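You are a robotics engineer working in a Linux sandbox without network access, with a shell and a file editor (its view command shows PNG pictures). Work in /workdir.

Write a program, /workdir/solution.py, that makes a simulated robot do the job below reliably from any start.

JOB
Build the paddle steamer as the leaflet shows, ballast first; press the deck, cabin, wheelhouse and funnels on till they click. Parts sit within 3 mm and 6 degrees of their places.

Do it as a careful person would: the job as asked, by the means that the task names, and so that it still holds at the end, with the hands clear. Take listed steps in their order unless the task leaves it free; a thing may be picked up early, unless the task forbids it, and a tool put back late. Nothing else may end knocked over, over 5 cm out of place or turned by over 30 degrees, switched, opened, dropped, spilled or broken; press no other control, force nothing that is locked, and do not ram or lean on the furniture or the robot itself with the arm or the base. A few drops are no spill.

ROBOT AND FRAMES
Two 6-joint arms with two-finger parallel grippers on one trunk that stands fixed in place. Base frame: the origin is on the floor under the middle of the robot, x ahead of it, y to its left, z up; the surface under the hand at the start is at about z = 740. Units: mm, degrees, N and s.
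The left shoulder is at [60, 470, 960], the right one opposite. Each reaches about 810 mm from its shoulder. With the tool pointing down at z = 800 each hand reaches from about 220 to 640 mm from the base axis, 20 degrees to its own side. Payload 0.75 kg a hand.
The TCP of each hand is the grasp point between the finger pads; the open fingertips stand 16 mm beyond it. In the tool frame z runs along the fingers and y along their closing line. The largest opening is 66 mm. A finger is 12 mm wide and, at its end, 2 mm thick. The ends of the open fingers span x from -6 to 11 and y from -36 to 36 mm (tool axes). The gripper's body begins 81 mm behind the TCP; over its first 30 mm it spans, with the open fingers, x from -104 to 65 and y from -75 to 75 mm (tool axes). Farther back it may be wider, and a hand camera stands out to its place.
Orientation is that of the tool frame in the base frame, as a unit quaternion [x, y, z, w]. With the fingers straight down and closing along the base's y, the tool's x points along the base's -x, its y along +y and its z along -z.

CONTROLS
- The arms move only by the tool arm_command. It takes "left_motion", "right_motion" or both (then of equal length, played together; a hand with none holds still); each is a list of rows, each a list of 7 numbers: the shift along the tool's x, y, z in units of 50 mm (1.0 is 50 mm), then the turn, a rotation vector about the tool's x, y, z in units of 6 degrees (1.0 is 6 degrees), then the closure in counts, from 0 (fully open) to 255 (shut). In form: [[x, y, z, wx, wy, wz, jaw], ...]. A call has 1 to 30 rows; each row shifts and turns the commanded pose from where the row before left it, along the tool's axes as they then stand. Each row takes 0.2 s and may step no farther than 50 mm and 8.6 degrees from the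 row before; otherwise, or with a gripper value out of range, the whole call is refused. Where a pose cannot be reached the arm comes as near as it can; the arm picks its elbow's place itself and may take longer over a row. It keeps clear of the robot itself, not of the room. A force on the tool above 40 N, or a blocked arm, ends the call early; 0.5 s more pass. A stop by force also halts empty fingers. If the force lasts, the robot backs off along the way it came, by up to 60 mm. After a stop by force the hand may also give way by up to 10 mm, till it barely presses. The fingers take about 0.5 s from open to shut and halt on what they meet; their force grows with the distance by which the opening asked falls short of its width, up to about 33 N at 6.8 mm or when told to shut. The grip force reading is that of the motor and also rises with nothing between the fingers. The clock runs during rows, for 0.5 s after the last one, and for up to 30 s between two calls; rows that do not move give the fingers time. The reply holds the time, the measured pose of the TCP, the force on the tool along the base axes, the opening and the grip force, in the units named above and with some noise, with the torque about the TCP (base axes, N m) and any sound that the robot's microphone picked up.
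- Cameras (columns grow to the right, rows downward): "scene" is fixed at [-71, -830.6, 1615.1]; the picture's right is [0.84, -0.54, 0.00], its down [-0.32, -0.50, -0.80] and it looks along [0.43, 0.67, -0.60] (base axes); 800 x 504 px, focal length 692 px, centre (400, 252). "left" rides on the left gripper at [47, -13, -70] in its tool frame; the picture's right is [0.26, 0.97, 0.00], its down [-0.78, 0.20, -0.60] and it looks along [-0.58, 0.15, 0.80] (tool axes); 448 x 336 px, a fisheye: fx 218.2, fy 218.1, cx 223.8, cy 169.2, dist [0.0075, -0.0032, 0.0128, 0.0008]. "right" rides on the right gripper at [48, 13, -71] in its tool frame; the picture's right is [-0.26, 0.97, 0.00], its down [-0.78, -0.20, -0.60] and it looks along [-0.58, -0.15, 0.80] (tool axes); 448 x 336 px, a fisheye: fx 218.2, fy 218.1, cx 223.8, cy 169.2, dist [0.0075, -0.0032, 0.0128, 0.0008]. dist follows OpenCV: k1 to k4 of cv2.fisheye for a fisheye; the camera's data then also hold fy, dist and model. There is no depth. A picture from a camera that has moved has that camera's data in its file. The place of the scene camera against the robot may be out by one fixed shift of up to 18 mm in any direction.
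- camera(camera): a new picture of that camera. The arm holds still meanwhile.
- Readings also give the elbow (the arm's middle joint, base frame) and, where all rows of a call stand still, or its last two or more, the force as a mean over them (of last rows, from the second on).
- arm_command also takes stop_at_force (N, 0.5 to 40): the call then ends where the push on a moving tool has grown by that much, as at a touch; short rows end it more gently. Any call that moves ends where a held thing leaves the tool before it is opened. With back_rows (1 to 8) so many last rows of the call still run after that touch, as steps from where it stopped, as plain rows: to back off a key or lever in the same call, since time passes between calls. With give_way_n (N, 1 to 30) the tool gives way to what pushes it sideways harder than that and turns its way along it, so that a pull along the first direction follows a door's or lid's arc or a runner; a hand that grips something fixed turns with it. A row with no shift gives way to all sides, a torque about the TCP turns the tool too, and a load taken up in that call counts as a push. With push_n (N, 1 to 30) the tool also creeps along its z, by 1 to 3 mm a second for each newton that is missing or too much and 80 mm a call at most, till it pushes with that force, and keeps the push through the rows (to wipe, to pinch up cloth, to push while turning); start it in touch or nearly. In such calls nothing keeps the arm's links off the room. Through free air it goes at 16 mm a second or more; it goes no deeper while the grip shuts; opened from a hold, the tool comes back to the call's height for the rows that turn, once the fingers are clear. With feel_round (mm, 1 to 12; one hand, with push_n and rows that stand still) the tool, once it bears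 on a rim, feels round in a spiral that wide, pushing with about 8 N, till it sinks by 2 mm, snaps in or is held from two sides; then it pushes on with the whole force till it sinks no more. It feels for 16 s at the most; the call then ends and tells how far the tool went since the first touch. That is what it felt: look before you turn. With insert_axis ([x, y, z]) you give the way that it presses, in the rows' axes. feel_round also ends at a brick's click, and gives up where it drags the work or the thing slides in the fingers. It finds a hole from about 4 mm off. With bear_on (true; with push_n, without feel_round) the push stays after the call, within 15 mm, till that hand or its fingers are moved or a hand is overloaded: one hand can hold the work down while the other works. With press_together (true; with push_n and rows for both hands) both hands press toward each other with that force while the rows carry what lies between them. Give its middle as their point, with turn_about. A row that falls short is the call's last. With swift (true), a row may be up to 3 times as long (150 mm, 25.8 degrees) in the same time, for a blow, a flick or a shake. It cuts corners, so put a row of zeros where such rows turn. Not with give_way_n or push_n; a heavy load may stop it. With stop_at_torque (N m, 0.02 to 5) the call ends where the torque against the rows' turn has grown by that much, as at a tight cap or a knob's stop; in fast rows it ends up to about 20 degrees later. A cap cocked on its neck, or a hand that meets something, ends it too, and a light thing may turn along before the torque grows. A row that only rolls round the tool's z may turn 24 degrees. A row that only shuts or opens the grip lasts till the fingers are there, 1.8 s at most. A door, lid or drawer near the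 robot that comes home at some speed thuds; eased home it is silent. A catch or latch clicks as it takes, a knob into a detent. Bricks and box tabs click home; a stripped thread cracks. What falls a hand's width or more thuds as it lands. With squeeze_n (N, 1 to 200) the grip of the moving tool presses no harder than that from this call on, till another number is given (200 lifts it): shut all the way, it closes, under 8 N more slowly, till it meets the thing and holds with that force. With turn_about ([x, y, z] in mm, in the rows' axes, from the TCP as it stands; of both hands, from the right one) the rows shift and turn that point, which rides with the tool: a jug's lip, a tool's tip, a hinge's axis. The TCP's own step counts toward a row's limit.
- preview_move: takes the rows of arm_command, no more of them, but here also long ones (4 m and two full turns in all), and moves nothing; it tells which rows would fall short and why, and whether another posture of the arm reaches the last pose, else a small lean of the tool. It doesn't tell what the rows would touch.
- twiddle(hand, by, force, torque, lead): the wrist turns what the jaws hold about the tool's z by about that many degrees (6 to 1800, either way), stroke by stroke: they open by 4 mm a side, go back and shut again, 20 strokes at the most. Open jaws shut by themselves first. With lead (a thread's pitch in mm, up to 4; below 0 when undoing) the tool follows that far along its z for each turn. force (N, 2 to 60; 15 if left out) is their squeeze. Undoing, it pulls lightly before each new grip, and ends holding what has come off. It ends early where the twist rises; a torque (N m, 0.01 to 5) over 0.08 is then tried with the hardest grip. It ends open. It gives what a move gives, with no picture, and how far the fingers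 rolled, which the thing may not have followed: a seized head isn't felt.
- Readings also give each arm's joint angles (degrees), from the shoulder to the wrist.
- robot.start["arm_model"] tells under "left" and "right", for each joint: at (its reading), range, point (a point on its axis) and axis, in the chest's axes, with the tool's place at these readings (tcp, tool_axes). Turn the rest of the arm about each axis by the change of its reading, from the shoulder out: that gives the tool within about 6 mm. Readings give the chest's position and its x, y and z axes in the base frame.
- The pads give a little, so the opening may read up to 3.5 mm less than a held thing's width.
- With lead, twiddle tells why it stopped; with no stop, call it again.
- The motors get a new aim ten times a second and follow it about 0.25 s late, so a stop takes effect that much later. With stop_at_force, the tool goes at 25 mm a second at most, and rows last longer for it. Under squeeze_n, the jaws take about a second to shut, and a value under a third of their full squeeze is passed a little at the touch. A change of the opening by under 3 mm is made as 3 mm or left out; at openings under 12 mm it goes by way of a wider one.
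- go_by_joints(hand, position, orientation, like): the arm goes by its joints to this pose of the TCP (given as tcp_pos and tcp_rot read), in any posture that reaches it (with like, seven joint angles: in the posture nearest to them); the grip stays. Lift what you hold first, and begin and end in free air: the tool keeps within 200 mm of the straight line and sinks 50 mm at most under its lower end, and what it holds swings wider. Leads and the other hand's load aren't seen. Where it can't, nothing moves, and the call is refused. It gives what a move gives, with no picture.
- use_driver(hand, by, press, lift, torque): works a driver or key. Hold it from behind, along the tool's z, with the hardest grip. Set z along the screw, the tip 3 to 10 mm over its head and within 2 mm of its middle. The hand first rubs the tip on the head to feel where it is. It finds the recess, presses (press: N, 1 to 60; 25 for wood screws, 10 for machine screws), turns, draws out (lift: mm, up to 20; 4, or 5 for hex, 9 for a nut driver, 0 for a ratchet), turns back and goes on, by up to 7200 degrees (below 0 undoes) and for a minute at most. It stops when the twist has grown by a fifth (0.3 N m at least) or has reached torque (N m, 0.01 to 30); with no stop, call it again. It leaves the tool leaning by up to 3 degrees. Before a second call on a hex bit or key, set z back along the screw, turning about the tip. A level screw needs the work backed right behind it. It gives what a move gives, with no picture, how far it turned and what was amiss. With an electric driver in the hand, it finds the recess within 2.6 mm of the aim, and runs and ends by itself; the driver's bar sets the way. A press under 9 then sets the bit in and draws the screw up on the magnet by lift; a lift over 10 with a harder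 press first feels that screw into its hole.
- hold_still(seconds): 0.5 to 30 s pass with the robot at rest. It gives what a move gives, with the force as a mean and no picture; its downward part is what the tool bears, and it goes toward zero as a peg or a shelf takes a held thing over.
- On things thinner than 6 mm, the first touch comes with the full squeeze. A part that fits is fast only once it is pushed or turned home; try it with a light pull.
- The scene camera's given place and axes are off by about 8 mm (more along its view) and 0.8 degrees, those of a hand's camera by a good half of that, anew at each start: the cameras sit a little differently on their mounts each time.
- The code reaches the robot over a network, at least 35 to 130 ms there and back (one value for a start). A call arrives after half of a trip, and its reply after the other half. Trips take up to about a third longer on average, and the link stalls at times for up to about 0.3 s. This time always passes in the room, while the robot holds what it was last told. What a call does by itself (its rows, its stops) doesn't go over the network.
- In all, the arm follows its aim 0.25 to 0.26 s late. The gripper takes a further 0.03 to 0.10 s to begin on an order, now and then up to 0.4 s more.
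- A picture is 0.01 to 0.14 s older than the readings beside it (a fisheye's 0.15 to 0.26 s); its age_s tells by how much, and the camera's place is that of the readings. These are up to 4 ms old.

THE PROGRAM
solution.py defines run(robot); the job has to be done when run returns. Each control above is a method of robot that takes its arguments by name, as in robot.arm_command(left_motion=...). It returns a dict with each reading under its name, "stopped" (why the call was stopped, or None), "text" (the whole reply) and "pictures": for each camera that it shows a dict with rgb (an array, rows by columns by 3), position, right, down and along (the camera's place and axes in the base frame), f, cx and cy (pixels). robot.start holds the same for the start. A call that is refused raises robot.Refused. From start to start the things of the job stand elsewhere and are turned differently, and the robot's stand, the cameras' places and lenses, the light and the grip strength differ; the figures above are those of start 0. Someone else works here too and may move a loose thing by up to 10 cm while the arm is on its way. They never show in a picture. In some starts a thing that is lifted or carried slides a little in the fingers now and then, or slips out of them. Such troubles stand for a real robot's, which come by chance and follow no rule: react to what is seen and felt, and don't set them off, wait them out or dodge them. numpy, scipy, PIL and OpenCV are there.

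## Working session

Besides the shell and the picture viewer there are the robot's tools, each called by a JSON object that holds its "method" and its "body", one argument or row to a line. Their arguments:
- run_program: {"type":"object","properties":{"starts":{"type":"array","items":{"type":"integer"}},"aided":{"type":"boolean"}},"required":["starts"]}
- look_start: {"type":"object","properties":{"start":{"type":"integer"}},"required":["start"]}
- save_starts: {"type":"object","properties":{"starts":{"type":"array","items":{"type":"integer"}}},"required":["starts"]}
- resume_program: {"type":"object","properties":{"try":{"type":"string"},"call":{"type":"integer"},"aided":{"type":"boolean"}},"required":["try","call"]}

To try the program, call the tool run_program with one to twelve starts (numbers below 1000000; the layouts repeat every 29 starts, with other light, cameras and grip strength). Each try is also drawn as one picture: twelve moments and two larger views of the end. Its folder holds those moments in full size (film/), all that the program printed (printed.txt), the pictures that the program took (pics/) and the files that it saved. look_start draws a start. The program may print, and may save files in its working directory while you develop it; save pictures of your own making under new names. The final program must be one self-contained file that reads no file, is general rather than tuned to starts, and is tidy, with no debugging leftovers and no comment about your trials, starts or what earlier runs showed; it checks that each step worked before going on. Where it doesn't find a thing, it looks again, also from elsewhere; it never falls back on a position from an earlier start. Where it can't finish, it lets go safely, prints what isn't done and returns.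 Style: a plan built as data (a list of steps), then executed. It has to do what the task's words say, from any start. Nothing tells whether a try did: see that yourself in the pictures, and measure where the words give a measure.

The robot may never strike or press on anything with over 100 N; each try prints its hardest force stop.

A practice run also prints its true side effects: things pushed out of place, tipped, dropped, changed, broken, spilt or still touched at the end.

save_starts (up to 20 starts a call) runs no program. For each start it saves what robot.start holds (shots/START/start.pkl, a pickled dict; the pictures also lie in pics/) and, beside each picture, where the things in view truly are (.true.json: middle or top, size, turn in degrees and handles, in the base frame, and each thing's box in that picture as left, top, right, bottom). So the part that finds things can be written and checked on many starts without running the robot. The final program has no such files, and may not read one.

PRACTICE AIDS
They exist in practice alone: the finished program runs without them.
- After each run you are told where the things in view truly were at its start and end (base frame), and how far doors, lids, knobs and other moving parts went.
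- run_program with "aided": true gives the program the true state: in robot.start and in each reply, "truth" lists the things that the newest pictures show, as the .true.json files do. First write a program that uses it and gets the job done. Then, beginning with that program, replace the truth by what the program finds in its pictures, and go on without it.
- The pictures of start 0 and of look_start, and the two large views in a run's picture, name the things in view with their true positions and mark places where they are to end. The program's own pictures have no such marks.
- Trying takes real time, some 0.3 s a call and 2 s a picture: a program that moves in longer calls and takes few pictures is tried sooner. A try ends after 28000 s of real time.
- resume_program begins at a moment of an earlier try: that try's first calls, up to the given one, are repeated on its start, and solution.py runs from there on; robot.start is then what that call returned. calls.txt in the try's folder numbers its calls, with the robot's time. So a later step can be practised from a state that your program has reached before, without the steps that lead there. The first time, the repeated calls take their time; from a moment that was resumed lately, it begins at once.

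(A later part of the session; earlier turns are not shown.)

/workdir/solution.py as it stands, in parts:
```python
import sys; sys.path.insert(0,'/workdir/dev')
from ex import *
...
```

{"method": "run_program", "body": {
  "starts": [12,18,3],
  "aided": true
}}

```text
start 12: the program ran to its end; ended at 339 s after 180 calls; force stops 0; side effects: none; picture: runs/004_start12/film.png
truly, at the start (base frame, mm): toy steamer hull middle [456.0, -116.0, 760.0], turned -28.0 degrees; ballast block middle [494.0, 423.0, 750.0], turned 156.0 degrees; ballast block middle [510.0, 170.0, 758.0], turned -90.0 degrees; paddle wheel middle [515.0, 336.0, 774.0], turned -90.0 degrees; funnel top middle [635.0, -341.0, 755.0], turned 97.0 degrees; toy lifebuoy middle [500.0, -295.0, 760.0], turned -90.0 degrees; toy barrel middle [455.0, -318.0, 762.0], turned 24.0 degrees; funnel top middle [617.0, -297.0, 755.0], turned -108.0 degrees; toy lifebuoy middle [500.0, -375.0, 760.0], turned -90.0 degrees; toy barrel middle [392.0, -401.0, 762.0], turned -38.0 degrees; toy mast middle [610.0, -460.0, 796.0], turned -90.0 degrees; toy pennant middle [366.0, -481.0, 744.0], turned -104.0 degrees; steamer deck middle [720.0, 263.0, 761.0], turned -90.0 degrees; steamer cabin middle [615.0, 320.0, 770.0], turned -90.0 degrees; wheelhouse middle [615.0, 190.0, 763.0], turned -90.0 degrees; steamer funnel middle [660.0, -295.0, 771.0], turned -90.0 degrees
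truly, at the end (base frame, mm): toy steamer hull middle [456.0, -116.0, 760.0], turned -28.0 degrees; ballast block middle [494.0, 423.0, 750.0], turned 156.0 degrees; ballast block middle [510.0, 170.0, 758.0], turned -90.0 degrees; paddle wheel middle [515.0, 336.0, 774.0], turned -90.0 degrees; funnel top middle [635.0, -341.0, 755.0], turned 97.0 degrees; toy lifebuoy middle [500.0, -295.0, 760.0], turned -90.0 degrees; toy barrel middle [455.0, -318.0, 762.0], turned 24.0 degrees; funnel top middle [617.0, -297.0, 755.0], turned -108.0 degrees; toy lifebuoy middle [500.0, -375.0, 760.0], turned -90.0 degrees; toy barrel middle [392.0, -401.0, 762.0], turned -38.0 degrees; toy mast middle [610.0, -460.0, 796.0], turned -90.0 degrees; toy pennant middle [366.0, -481.0, 744.0], turned -104.0 degrees; steamer deck middle [720.0, 263.0, 761.0], turned -90.0 degrees; steamer cabin middle [615.0, 320.0, 770.0], turned -90.0 degrees; wheelhouse middle [615.0, 190.0, 763.0], turned -90.0 degrees; steamer funnel middle [660.0, -295.0, 771.0], turned -90.0 degrees
0.67]
24 paddle wheel 15 35 55 [-0.72 -0.19  0.67]
25 paddle wheel 90 35 55 [ 0.   -0.75  0.67]
26 funnel top -60 35 55 [-0.37  0.65  0.67]
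27 funnel top -30 20 55 [-0.48  0.27  0.84]
28 funnel top 0 35 55 [-0.75  0.    0.67]
29 funnel top 60 20 55 [-0.27 -0.48  0.84]
30 funnel top -180 0 55 [0.23 0.   0.97]
31 toy lifebuoy 135 35 45 [ 0.54 -0.54  0.65]
32 toy lifebuoy 45 35 45 [-0.54 -0.54  0.65]
33 toy lifebuoy -45 35 45 [-0.54  0.54  0.65]
34 toy lifebuoy -135 -20 55 [-0.08 -0.08  0.99]
35 toy lifebuoy -135 20 45 [0.4  0.4  0.83]
36 toy barrel -135 35 45 [0.54 0.54 0.65]
37 toy barrel -75 35 45 [-0.2   0.73  0.65]
38 toy barrel 0 35 45 [-0.76  0.    0.65]
39 toy barrel 75 35 45 [-0.2  -0.73  0.65]
40 toy barrel -180 0 45 [0.25 0.   0.97]
41 toy mast 105 35 35 [ 0.2  -0.75  0.63]
42 toy mast -15 35 35 [-0.75  0.2   0.63]
43 toy mast -90 35 35 [0.   0.77 0.63]
44 toy mast -165 -20 35 [-0.07 -0.02  1.  ]
45 toy mast -45 20 55 [-0.39  0.39  0.84]
46 toy mast 30 35 55 [-0.65 -0.37  0.67]
47 toy mast 90 35 55 [ 0.   -0.75  0.67]
48 toy pennant 15 35 70 [-0.71 -0.19  0.68]
49 toy pennant 90 35 70 [ 0.   -0.73  0.68]
50 toy pennant -60 35 70 [-0.37  0.63  0.68]
51 toy pennant -120 35 70 [0.37 0.63 0.68]
52 toy pennant -165 0 70 [0.2  0.05 0.98]
53 steamer deck 15 35 45 [-0.73 -0.2   0.65]
54 steamer deck -15 35 45 [-0.73  0.2   0.65]
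55 steamer deck -45 35 45 [-0.54  0.54  0.65]
56 steamer deck -180 -20 55 [-0.12  0.    0.99]
57 steamer deck -180 -20 70 [-0.14  0.    0.99]
58 steamer deck -30 35 45 [-0.66  0.38  0.65]
59 steamer deck 15 35 85 [-0.69 -0.19  0.7 ]
60 steamer deck 120 -35 70 [-0.2   0.34  0.92]
61 steamer deck 120 -35 85 [-0.2   0.35  0.91]
62 steamer deck 0 35 70 [-0.73  0.    0.68]
63 steamer deck -45 35 85 [-0.51  0.51  0.7 ]
64 steamer deck -180 -35 70 [-0.39  0.    0.92]
65 steamer cabin -90 35 45 [0.   0.76 0.65]
66 steamer cabin -45 20 45 [-0.4   0.4   0.83]
67 steamer cabin 15 35 45 [-0.73 -0.2   0.65]
68 steamer cabin 60 35 45 [-0.38 -0.66  0.65]
69 steamer cabin 150 0 55 [ 0.2  -0.11  0.97]
70 wheelhouse 30 35 45 [-0.66 -0.38  0.65]
71 wheelhouse -15 35 45 [-0.73  0.2   0.65]
72 wheelhouse -45 20 45 [-0.4   0.4   0.83]
73 wheelhouse -90 35 45 [0.   0.76 0.65]
74 wheelhouse -150 -20 55 [-0.1  -0.06  0.99]
75 steamer funnel -45 35 45 [-0.54  0.54  0.65]
76 steamer funnel 0 35 45 [-0.76  0.    0.65]
77 steamer funnel 45 20 45 [-0.4  -0.4   0.83]
78 steamer funnel 75 35 45 [-0.2  -0.73  0.65]
79 steamer funnel 135 -20 70 [-0.1   0.1   0.99]

start 18: the program ran to its end; ended at 315 s after 177 calls; force stops 0; side effects: none; picture: runs/004_start18/film.png
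truly, at the start (base frame, mm): toy steamer hull middle [484.0, 31.0, 760.0], turned -8.0 degrees; ballast block middle [504.0, 369.0, 758.0], turned -86.0 degrees; ballast block middle [518.0, 288.0, 758.0], turned 64.0 degrees; paddle wheel middle [503.0, 465.0, 774.0], turned -86.0 degrees; funnel top middle [655.0, -238.0, 755.0], turned -172.0 degrees; toy lifebuoy middle [500.0, -195.0, 760.0], turned -90.0 degrees; toy barrel middle [487.0, -365.0, 762.0], turned -70.0 degrees; funnel top middle [598.0, -229.0, 755.0], turned 122.0 degrees; toy lifebuoy middle [500.0, -275.0, 760.0], turned -90.0 degrees; toy barrel middle [446.0, -256.0, 762.0], turned 167.0 degrees; toy mast middle [610.0, -360.0, 796.0], turned -90.0 degrees; toy pennant middle [427.0, -387.0, 759.0], turned -52.0 degrees; steamer deck middle [712.0, 406.0, 761.0], turned -86.0 degrees; steamer cabin middle [604.0, 456.0, 770.0], turned -86.0 degrees; wheelhouse middle [584.0, 309.0, 763.0], turned 173.0 degrees; steamer funnel middle [544.0, -196.0, 758.0], turned -99.0 degrees
truly, at the end (base frame, mm): toy steamer hull middle [484.0, 31.0, 760.0], turned -8.0 degrees; ballast block middle [504.0, 369.0, 758.0], turned -86.0 degrees; ballast block middle [518.0, 288.0, 758.0], turned 64.0 degrees; paddle wheel middle [503.0, 465.0, 774.0], turned -86.0 degrees; funnel top middle [655.0, -238.0, 755.0], turned -172.0 degrees; toy lifebuoy middle [500.0, -195.0, 760.0], turned -90.0 degrees; toy barrel middle [464.0, -313.0, 762.0], turned -71.0 degrees; funnel top middle [598.0, -229.0, 755.0], turned 122.0 degrees; toy lifebuoy middle [500.0, -275.0, 760.0], turned -90.0 degrees; toy barrel middle [446.0, -256.0, 762.0], turned 167.0 degrees; toy mast middle [610.0, -360.0, 796.0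], turned -90.0 degrees; toy pennant middle [427.0, -387.0, 759.0], turned -52.0 degrees; steamer deck middle [712.0, 406.0, 761.0], turned -86.0 degrees; steamer cabin middle [603.0, 456.0, 770.0], turned -86.0 degrees; wheelhouse middle [584.0, 309.0, 763.0], turned 173.0 degrees; steamer funnel middle [542.0, -195.0, 758.0], turned 171.0 degrees
truly, parts that move: radiator bleed key turns from 0 (shut) to 90 (open) degrees: -0 at the start, -0 to -0 on the way, -0 at the end
53  0.67]
24 paddle wheel 30 35 55 [-0.65 -0.37  0.67]
25 paddle wheel 105 35 55 [ 0.19 -0.72  0.67]
26 funnel top -30 35 55 [-0.65  0.37  0.67]
27 funnel top 0 20 55 [-0.55  0.    0.84]
28 funnel top 15 35 55 [-0.72 -0.19  0.67]
29 funnel top 60 20 55 [-0.27 -0.48  0.84]
30 funnel top 150 -20 70 [-0.12  0.07  0.99]
31 toy lifebuoy 135 35 45 [ 0.54 -0.54  0.65]
32 toy lifebuoy 60 35 45 [-0.38 -0.66  0.65]
33 toy lifebuoy -30 35 45 [-0.66  0.38  0.65]
34 toy lifebuoy -120 -20 55 [-0.06 -0.1   0.99]
35 toy lifebuoy -120 20 45 [0.28 0.49 0.83]
36 toy barrel -90 35 45 [0.   0.76 0.65]
37 toy barrel -15 35 45 [-0.73  0.2   0.65]
38 toy barrel 60 35 45 [-0.38 -0.66  0.65]
39 toy barrel 120 35 45 [ 0.38 -0.66  0.65]
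40 toy barrel -180 0 45 [0.25 0.   0.97]
41 toy mast -180 -20 35 [-0.08  0.    1.  ]
42 toy mast 105 35 35 [ 0.2  -0.75  0.63]
43 toy mast 30 35 35 [-0.67 -0.39  0.63]
44 toy mast -75 35 35 [-0.2   0.75  0.63]
45 toy mast -45 20 55 [-0.39  0.39  0.84]
46 toy mast 30 35 55 [-0.65 -0.37  0.67]
47 toy mast 105 35 55 [ 0.19 -0.72  0.67]
48 toy pennant 135 35 45 [ 0.54 -0.54  0.65]
49 toy pennant 45 35 45 [-0.54 -0.54  0.65]
50 toy pennant 0 0 55 [-0.23  0.    0.97]
51 toy pennant -45 35 45 [-0.54  0.54  0.65]
52 toy pennant -135 20 45 [0.4  0.4  0.83]
53 steamer deck 45 35 45 [-0.54 -0.54  0.65]
54 steamer deck 0 20 45 [-0.56  0.    0.83]
55 steamer deck -45 35 45 [-0.54  0.54  0.65]
56 steamer deck -135 -20 55 [-0.08 -0.08  0.99]
57 steamer deck -45 35 45 [-0.54  0.54  0.65]
58 steamer deck 0 20 45 [-0.56  0.    0.83]
59 steamer deck 45 35 55 [-0.53 -0.53  0.67]
60 steamer deck 135 -20 55 [-0.08  0.08  0.99]
61 steamer deck 30 35 45 [-0.66 -0.38  0.65]
62 steamer deck -15 35 45 [-0.73  0.2   0.65]
63 steamer deck -45 35 45 [-0.54  0.54  0.65]
64 steamer deck -180 -20 55 [-0.12  0.    0.99]
65 steamer cabin -120 20 45 [0.28 0.49 0.83]
66 steamer cabin -30 35 45 [-0.66  0.38  0.65]
67 steamer cabin 15 0 55 [-0.22 -0.06  0.97]
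68 steamer cabin 60 35 45 [-0.38 -0.66  0.65]
69 steamer cabin 120 20 45 [ 0.28 -0.49  0.83]
70 wheelhouse 75 35 45 [-0.2  -0.73  0.65]
71 wheelhouse 0 35 45 [-0.76  0.    0.65]
72 wheelhouse -105 0 45 [0.06 0.24 0.97]
73 wheelhouse -60 35 45 [-0.38  0.66  0.65]
74 wheelhouse -105 35 45 [0.2  0.73 0.65]
75 steamer funnel -120 0 55 [0.11 0.2  0.97]
76 steamer funnel -60 35 45 [-0.38  0.66  0.65]
77 steamer funnel 15 35 45 [-0.73 -0.2   0.65]
78 steamer funnel 60 35 45 [-0.38 -0.66  0.65]
79 steamer funnel 120 20 45 [ 0.28 -0.49  0.83]

start 3: the program ran to its end; ended at 316 s after 179 calls; force stops 0; side effects: none; picture: runs/004_start3/film.png
truly, at the start (base frame, mm): toy steamer hull middle [490.0, 67.0, 760.0], turned -148.0 degrees; ballast block middle [460.0, 494.0, 750.0], turned -99.0 degrees; ballast block middle [521.0, 324.0, 758.0], turned 86.0 degrees; paddle wheel middle [543.0, 446.0, 774.0], turned -90.0 degrees; funnel top middle [561.0, -211.0, 755.0], turned 116.0 degrees; toy lifebuoy middle [500.0, -195.0, 760.0], turned -90.0 degrees; toy barrel middle [427.0, -366.0, 762.0], turned 57.0 degrees; funnel top middle [624.0, -203.0, 755.0], turned 151.0 degrees; toy lifebuoy middle [500.0, -275.0, 760.0], turned -90.0 degrees; toy barrel middle [355.0, -392.0, 750.0], turned -83.0 degrees; toy mast middle [610.0, -360.0, 796.0], turned -90.0 degrees; toy pennant middle [363.0, -273.0, 744.0], turned 82.0 degrees; steamer deck middle [749.0, 373.0, 761.0], turned -90.0 degrees; steamer cabin middle [643.0, 430.0, 770.0], turned -90.0 degrees; wheelhouse middle [612.0, 288.0, 763.0], turned 25.0 degrees; steamer funnel middle [663.0, -234.0, 758.0], turned -112.0 degrees
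truly, at the end (base frame, mm): toy steamer hull middle [490.0, 67.0, 760.0], turned -148.0 degrees; ballast block middle [460.0, 494.0, 750.0], turned -99.0 degrees; ballast block middle [521.0, 324.0, 758.0], turned 86.0 degrees; paddle wheel middle [543.0, 446.0, 774.0], turned -90.0 degrees; funnel top middle [561.0, -211.0, 755.0], turned 116.0 degrees; toy lifebuoy middle [500.0, -195.0, 760.0], turned -90.0 degrees; toy barrel middle [427.0, -366.0, 762.0], turned 57.0 degrees; funnel top middle [624.0, -203.0, 755.0], turned 151.0 degrees; toy lifebuoy middle [500.0, -275.0, 760.0], turned -90.0 degrees; toy barrel middle [355.0, -392.0, 750.0], turned -83.0 degrees; toy mast middle [610.0, -360.0, 796.0], turned -90.0 degrees; toy pennant middle [363.0, -273.0, 744.0], turned 82.0 degrees; steamer deck middle [749.0, 373.0, 761.0], turned -90.0 degrees; steamer cabin middle [643.0, 430.0, 770.0], turned -90.0 degrees; wheelhouse middle [612.0, 288.0, 763.0], turned 25.0 degrees; steamer funnel middle [665.0, -236.0, 758.0], turned -51.0 degrees
truly, parts that move: radiator bleed key turns from 0 (shut) to 90 (open) degrees: -0 at the start, -0 to -0 on the way, -0 at the end
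  0.67]
24 paddle wheel 15 35 55 [-0.72 -0.19  0.67]
25 paddle wheel 90 35 55 [ 0.   -0.75  0.67]
26 funnel top -60 35 55 [-0.37  0.65  0.67]
27 funnel top 0 35 55 [-0.75  0.    0.67]
28 funnel top 45 35 55 [-0.53 -0.53  0.67]
29 funnel top 105 35 55 [ 0.19 -0.72  0.67]
30 funnel top -180 0 55 [0.23 0.   0.97]
31 toy lifebuoy 135 35 45 [ 0.54 -0.54  0.65]
32 toy lifebuoy 60 35 45 [-0.38 -0.66  0.65]
33 toy lifebuoy -30 35 45 [-0.66  0.38  0.65]
34 toy lifebuoy -120 -20 55 [-0.06 -0.1   0.99]
35 toy lifebuoy -120 20 45 [0.28 0.49 0.83]
36 toy barrel -90 35 45 [0.   0.76 0.65]
37 toy barrel -15 35 45 [-0.73  0.2   0.65]
38 toy barrel 60 35 45 [-0.38 -0.66  0.65]
39 toy barrel 120 35 45 [ 0.38 -0.66  0.65]
40 toy barrel -180 0 45 [0.25 0.   0.97]
41 toy mast -180 -20 35 [-0.08  0.    1.  ]
42 toy mast 105 35 35 [ 0.2  -0.75  0.63]
43 toy mast 30 35 35 [-0.67 -0.39  0.63]
44 toy mast -75 35 35 [-0.2   0.75  0.63]
45 toy mast -45 20 55 [-0.39  0.39  0.84]
46 toy mast 30 35 55 [-0.65 -0.37  0.67]
47 toy mast 105 35 55 [ 0.19 -0.72  0.67]
48 toy pennant -180 0 70 [0.21 0.   0.98]
49 toy pennant 135 35 70 [ 0.52 -0.52  0.68]
50 toy pennant 75 35 70 [-0.19 -0.71  0.68]
51 toy pennant 0 35 70 [-0.73  0.    0.68]
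52 toy pennant -75 35 70 [-0.19  0.71  0.68]
53 steamer deck 165 -20 70 [-0.14  0.04  0.99]
54 steamer deck 30 35 55 [-0.65 -0.37  0.67]
55 steamer deck 0 35 45 [-0.76  0.    0.65]
56 steamer deck -30 35 45 [-0.66  0.38  0.65]
57 steamer deck -150 -35 70 [-0.34 -0.2   0.92]
58 steamer deck -30 35 45 [-0.66  0.38  0.65]
59 steamer deck 15 35 45 [-0.73 -0.2   0.65]
60 steamer deck 135 -35 70 [-0.28  0.28  0.92]
61 steamer deck 135 -35 70 [-0.28  0.28  0.92]
62 steamer deck 15 35 85 [-0.69 -0.19  0.7 ]
63 steamer deck -15 35 45 [-0.73  0.2   0.65]
64 steamer deck -165 -35 70 [-0.38 -0.1   0.92]
65 steamer cabin -90 20 45 [0.   0.56 0.83]
66 steamer cabin -45 20 45 [-0.4   0.4   0.83]
67 steamer cabin 15 35 45 [-0.73 -0.2   0.65]
68 steamer cabin 75 35 45 [-0.2  -0.73  0.65]
69 steamer cabin 150 0 55 [ 0.2  -0.11  0.97]
70 wheelhouse 60 35 45 [-0.38 -0.66  0.65]
71 wheelhouse 75 0 45 [-0.06 -0.24  0.97]
72 wheelhouse -15 35 45 [-0.73  0.2   0.65]
73 wheelhouse -105 0 45 [0.06 0.24 0.97]
74 wheelhouse -75 35 45 [-0.2   0.73  0.65]
75 steamer funnel -30 35 45 [-0.66  0.38  0.65]
76 steamer funnel 0 35 45 [-0.76  0.    0.65]
77 steamer funnel 0 20 45 [-0.56  0.    0.83]
78 steamer funnel 60 20 70 [-0.26 -0.46  0.85]
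79 steamer funnel 150 -20 70 [-0.12  0.07  0.99]
```

```bash
cd /workdir; ls -la --time-style=full-iso runs/*/solution.py runs/*/log.pkl
```

```text
-rw-r--r-- 1 agent agent     2366 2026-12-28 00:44:31.685362624 +0000 runs/003_start0/solution.py
-rw-r--r-- 1 agent agent 37266121 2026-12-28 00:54:25.492411736 +0000 runs/004_start12/log.pkl
-rw-r--r-- 1 agent agent     2528 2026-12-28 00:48:53.787463254 +0000 runs/004_start12/solution.py
-rw-r--r-- 1 agent agent 37268068 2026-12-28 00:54:03.388410804 +0000 runs/004_start18/log.pkl
-rw-r--r-- 1 agent agent     2528 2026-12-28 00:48:56.005038090 +0000 runs/004_start18/solution.py
-rw-r--r-- 1 agent agent 37266593 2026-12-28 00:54:06.120410919 +0000 runs/004_start3/log.pkl
-rw-r--r-- 1 agent agent     2528 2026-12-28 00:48:55.379808923 +0000 runs/004_start3/solution.py
```

```bash
cd /workdir && cat >> dev/ex.py <<'E'
import cv2
def proj(c,P):
    Q=(np.asarray(P,float)-c['position'])@np.array([c['right'],c['down'],c['along']]).T
    if 'dist' in c:
        r=np.hypot(Q[...,0],Q[...,1])+1e-9; t=np.arctan2(r,Q[...,2]); k=c['dist']
        s=t*(1+k[0]*t**2+k[1]*t**4+k[2]*t**6+k[3]*t**8)/r
    else: s=1/Q[...,2]
    return np.stack([c['f']*s*Q[...,0]+c['cx'],c.get('fy',c['f'])*s*Q[...,1]+c['cy']],-1)
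def crop(c,centre,half,n=400,gamma=1.):
    v=np.array(centre,float)-c['position']; v/=np.linalg.norm(v)
    r=np.cross(v,[0,0,1.]) if abs(v[2])<.95 else np.cross(v,c['down']); r/=np.linalg.norm(r); d=np.cross(v,r)
    g=np.linspace(-half,half,n); P=np.array(centre)+g[None,:,None]*r+g[:,None,None]*d
    uv=proj(c,P).astype('f4')
    im=cv2.remap(c['rgb'],uv[...,0],uv[...,1],cv2.INTER_CUBIC)
    return (255*(im/255.)**gamma).astype('u1')
def sheet(ims,cols,out='/workdir/v/m.png'):
    ims=list(ims)
    while len(ims)%cols: ims.append(ims[0]*0)
    cv2.imwrite(out,np.vstack([np.hstack(ims[i:i+cols]) for i in range(0,len(ims),cols)])[...,::-1])
E
cat > dev/crops.py <<'E'
import sys; sys.path.insert(0,'/workdir/dev')
from ex import *
# crops.py run:ids:half ...
ims=[]
for a in sys.argv[3:]:
    run,ids,half=a.split(':'); L=pickle.load(open(f'/workdir/runs/004_start{run}/log.pkl','rb'))
    for i in eval(f'np.r_[{ids.replace("-",":")}]'):
        l=L[i]; p,R=l['cmd'][l['cam']]
        T=l['truth'] if isinstance(l['truth'],list) else l['truth']['things']
        c=[np.array(t['centre']) for t in T if t['name']==l['tag']]
        ax=p+R@[18,0,50]
        if not c: c=[ax]
        c=min(c,key=lambda c:np.linalg.norm(c-ax))
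        if 'hull' in l['tag'] or 'deck' in l['tag'] or 'mast' in l['tag']: c=p+R@[18,0,0]+R[:,2]*((c[2]-(p+R@[18,0,0])[2])/R[2,2]) if 'mast' not in l['tag'] else ax
        im=crop(l['pic'],c,float(half),int(sys.argv[1]),.8); cv2.putText(im,f'{run}:{i}',(3,14),0,.5,(255,255,0),1); ims.append(im)
sheet(ims,int(sys.argv[2]))
E
python3 dev/crops.py 400 4 12:1-16:70 18:2:70
```

```text
(no output)
```

View /workdir/v/m.png

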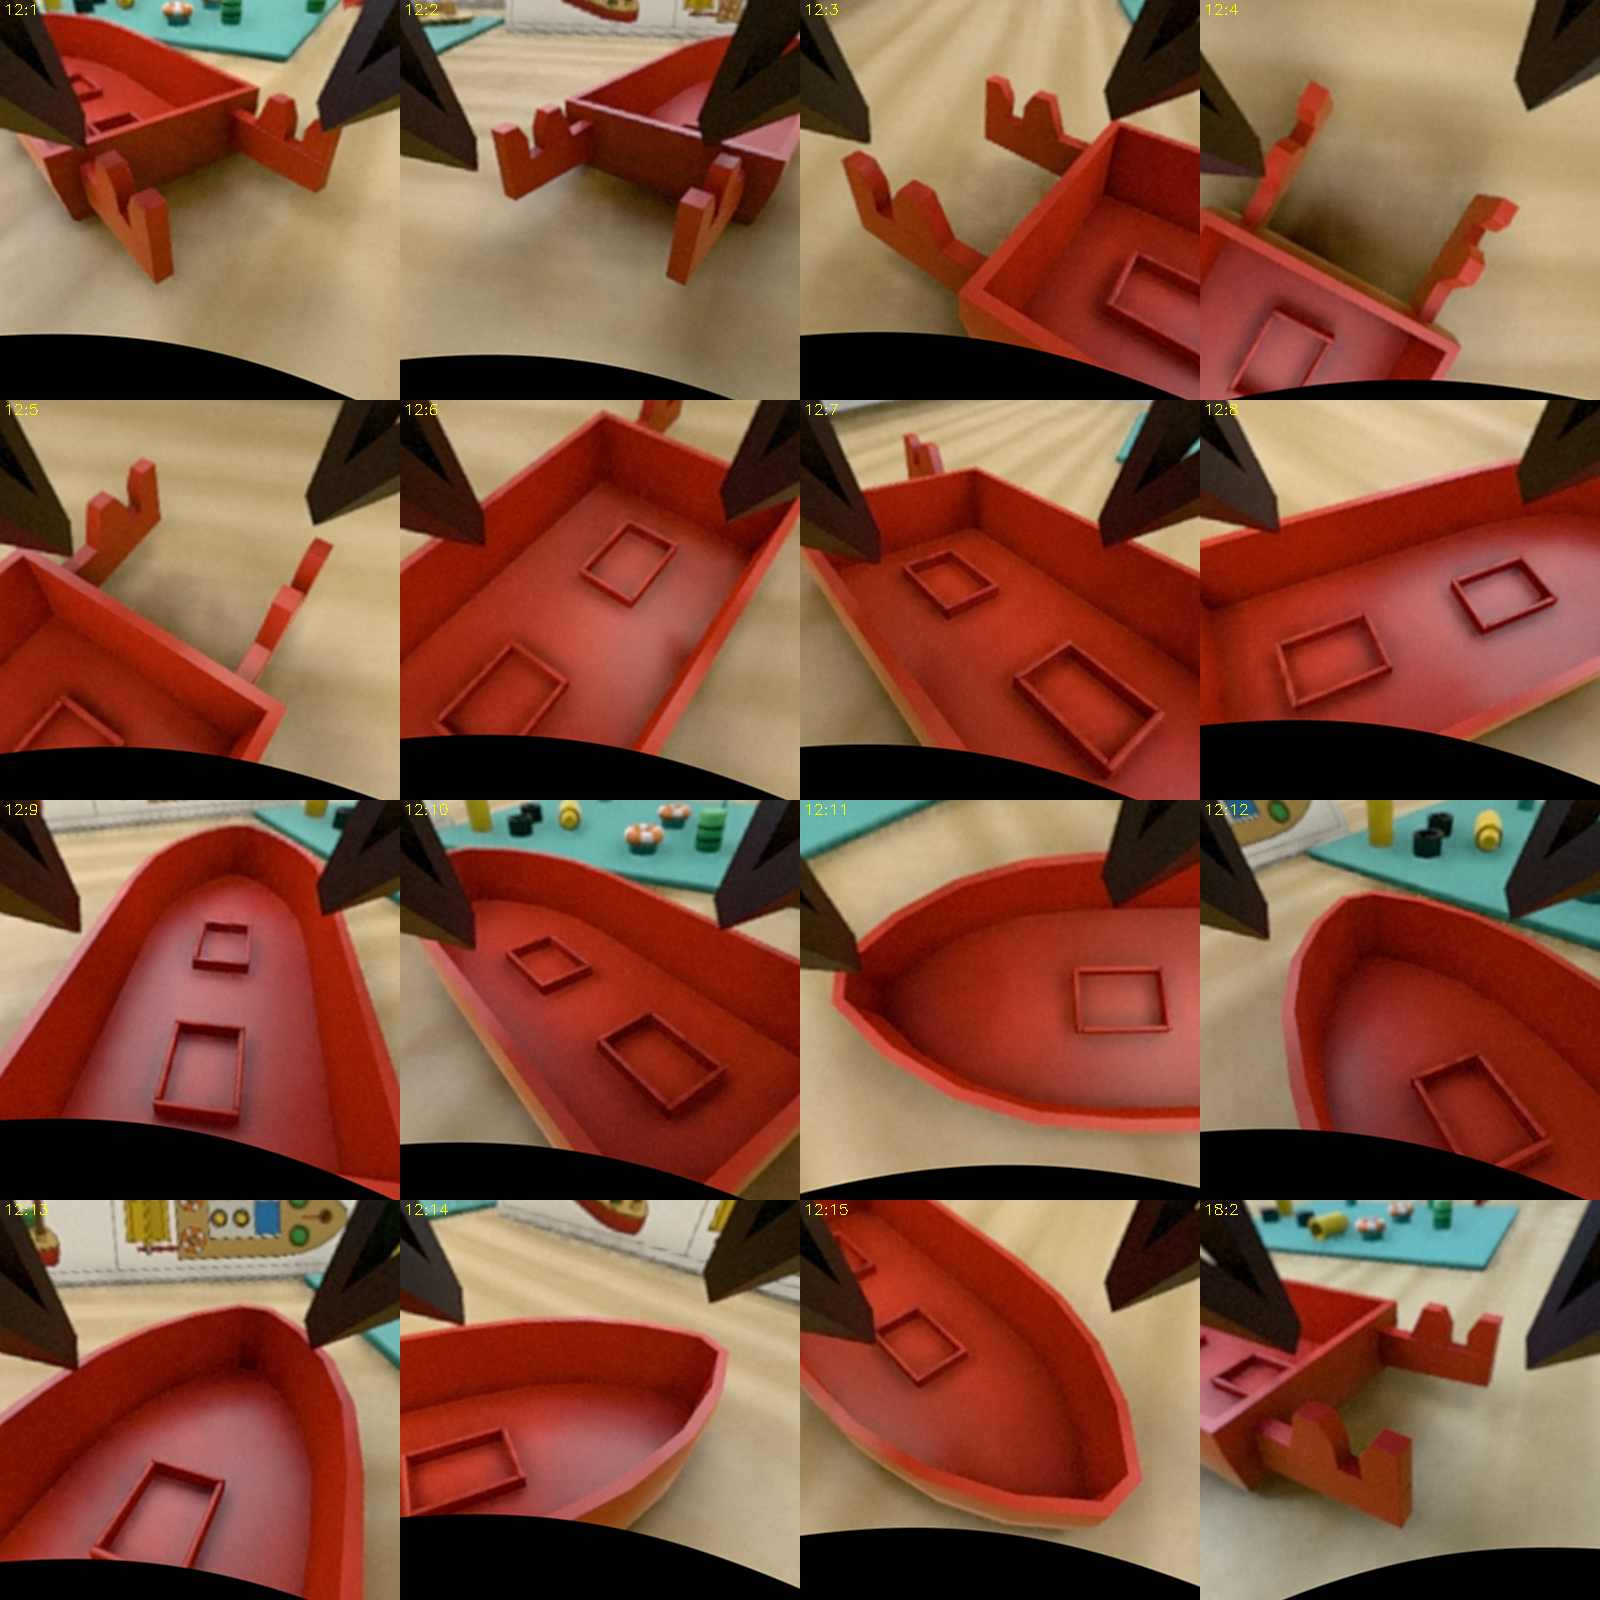

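```bash
cd /workdir && python3 dev/crops.py 320 5 12:16-21:28 18:16-21:28 12:21-26:52 18:21-26:52 3:21-26:52
```

```text
(no output)
```

View /workdir/v/m.png

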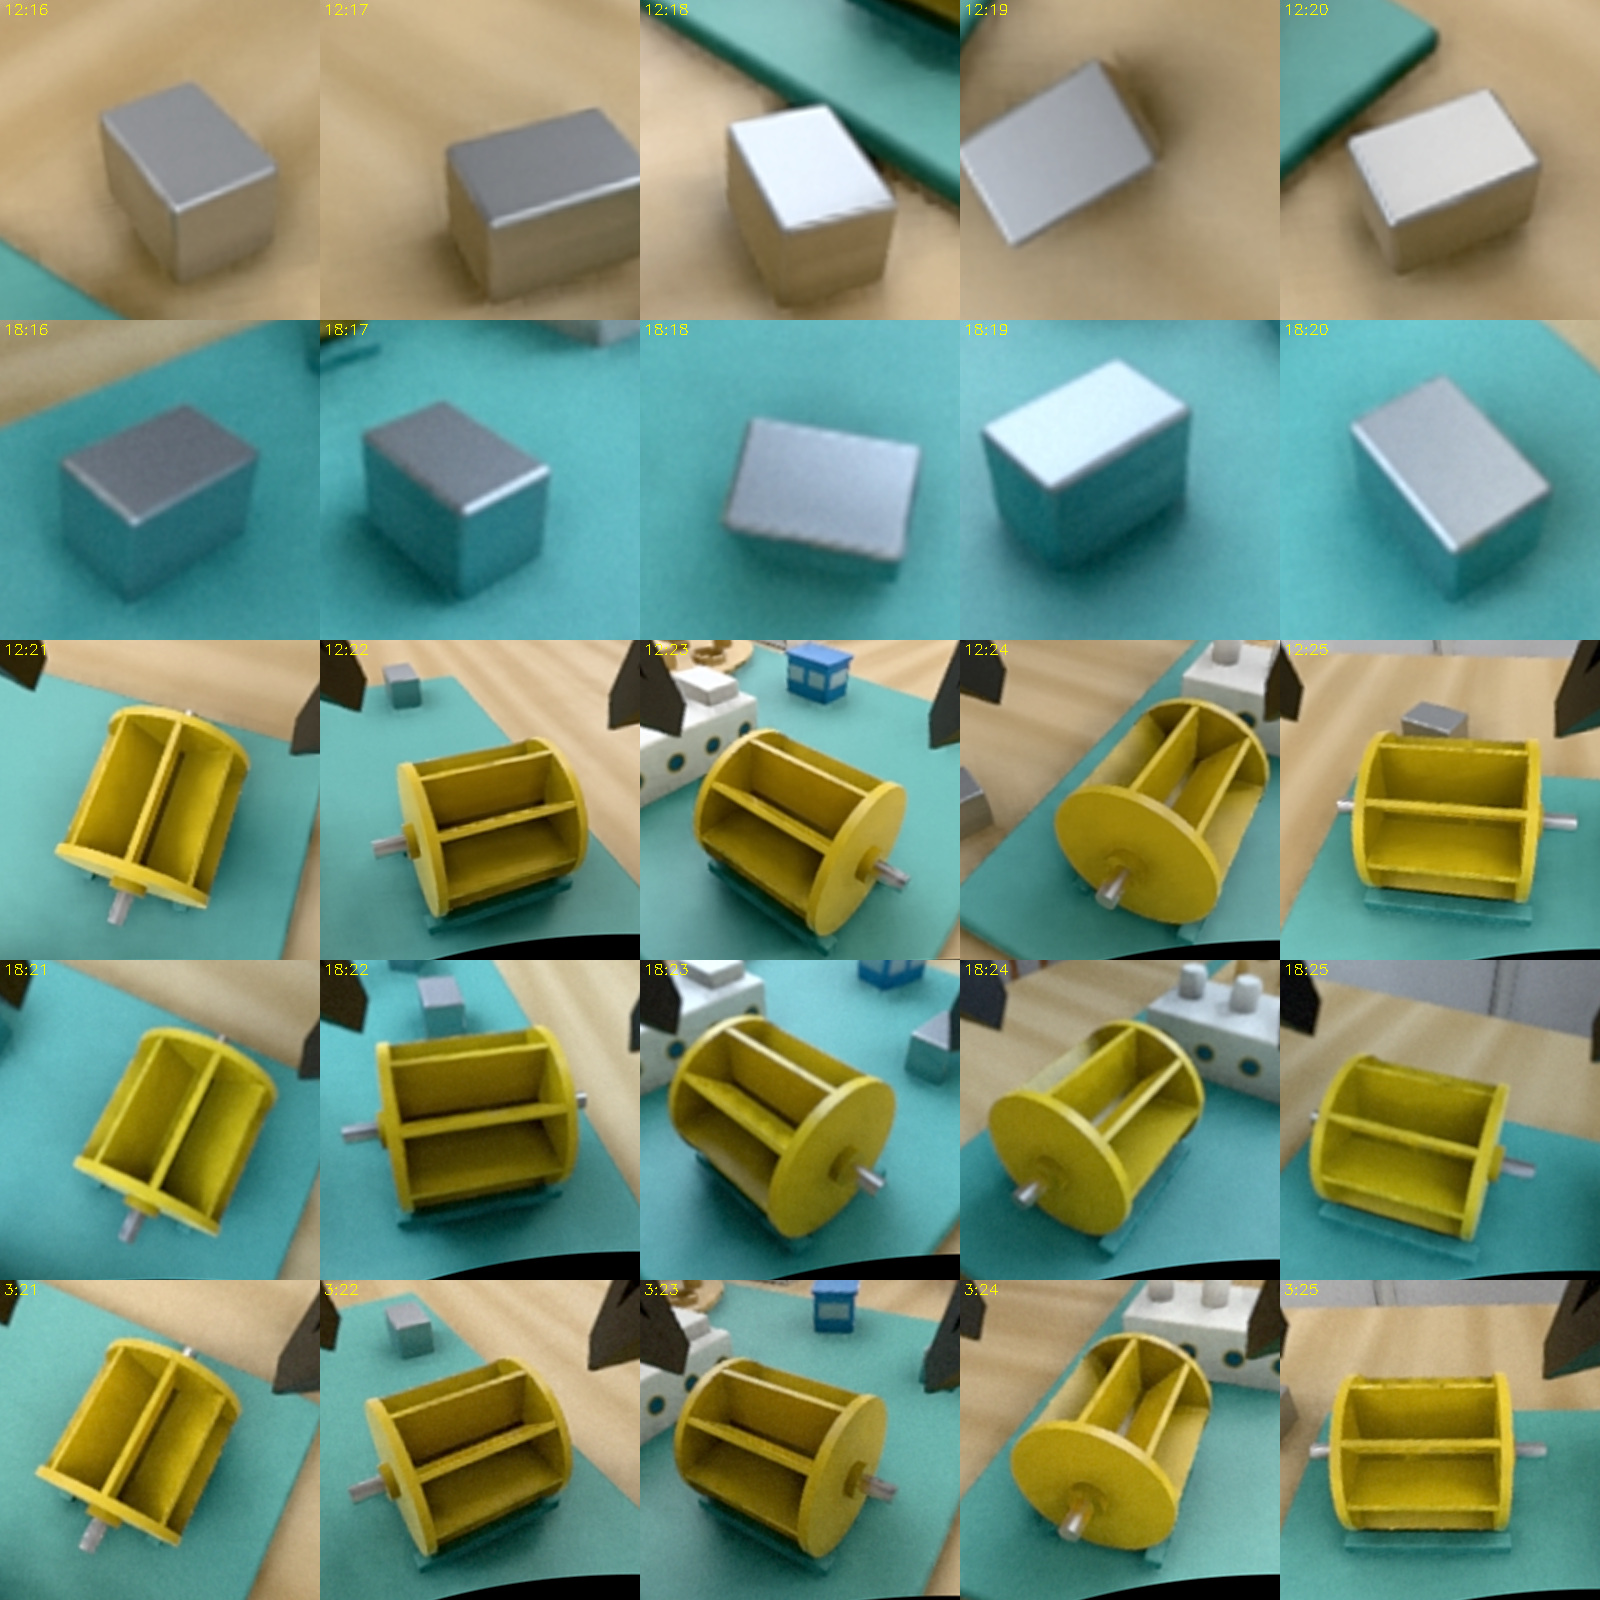

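```bash
cd /workdir && python3 dev/crops.py 320 5 12:26-31:22 3:31-36:25 3:36-41:25 18:48-53:32 3:48-53:32 12:75-80:34
```

```text
(no output)
```

View /workdir/v/m.png

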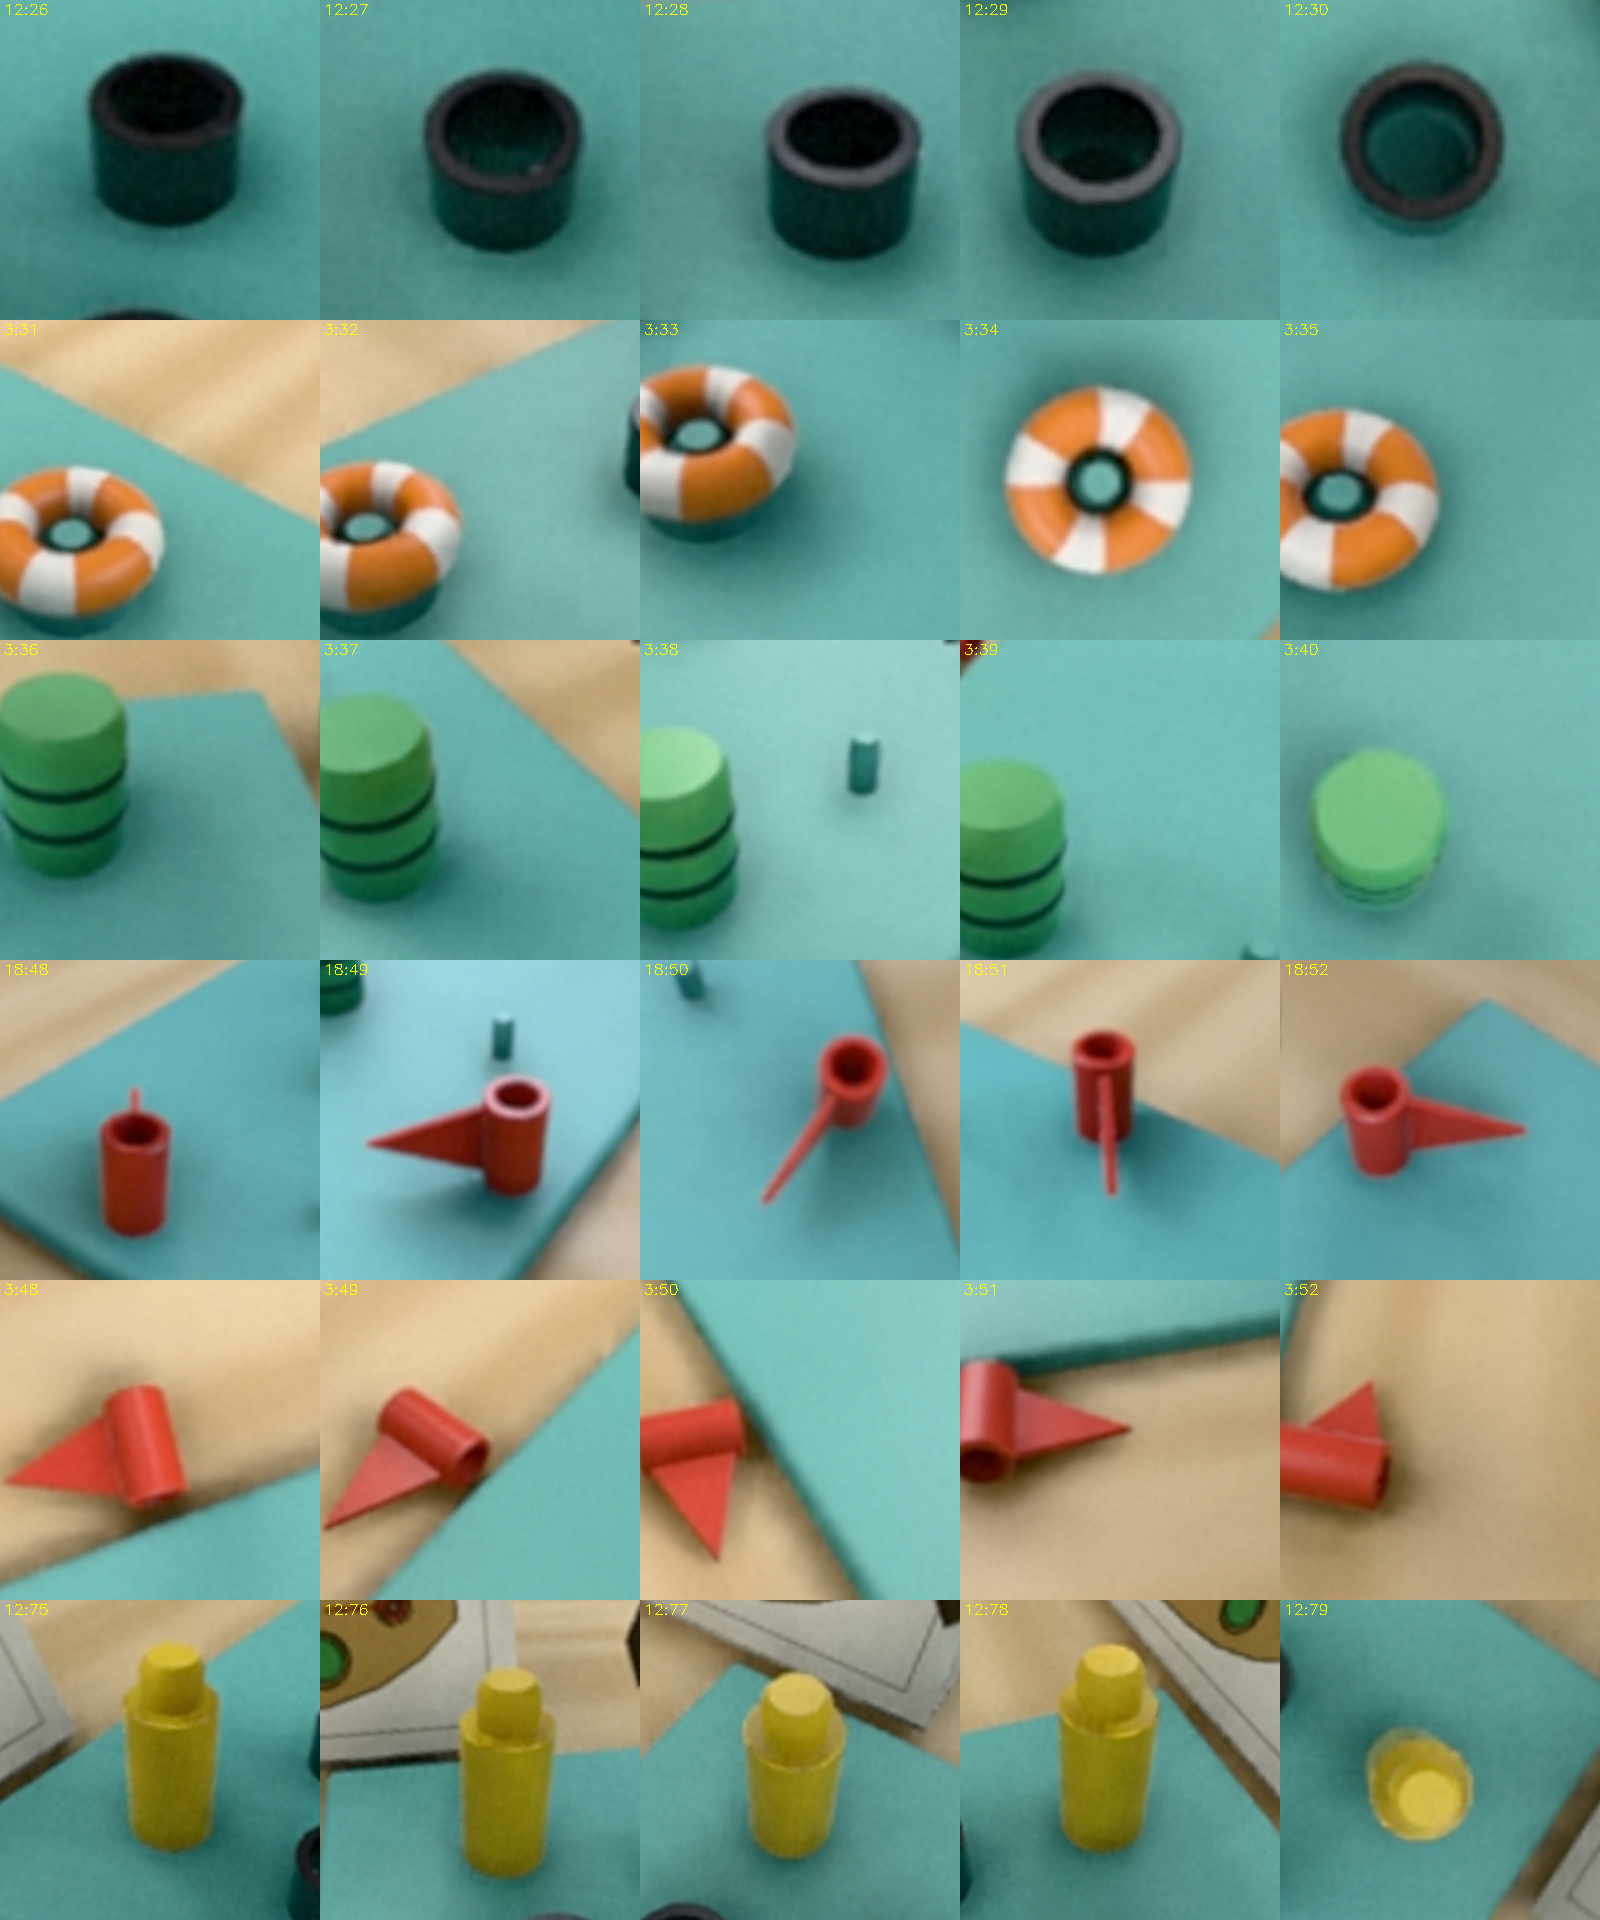

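```bash
cd /workdir && python3 dev/crops.py 400 4 18:53-65:60 18:65-67:58 18:68-70:58
```

```text
(no output)
```

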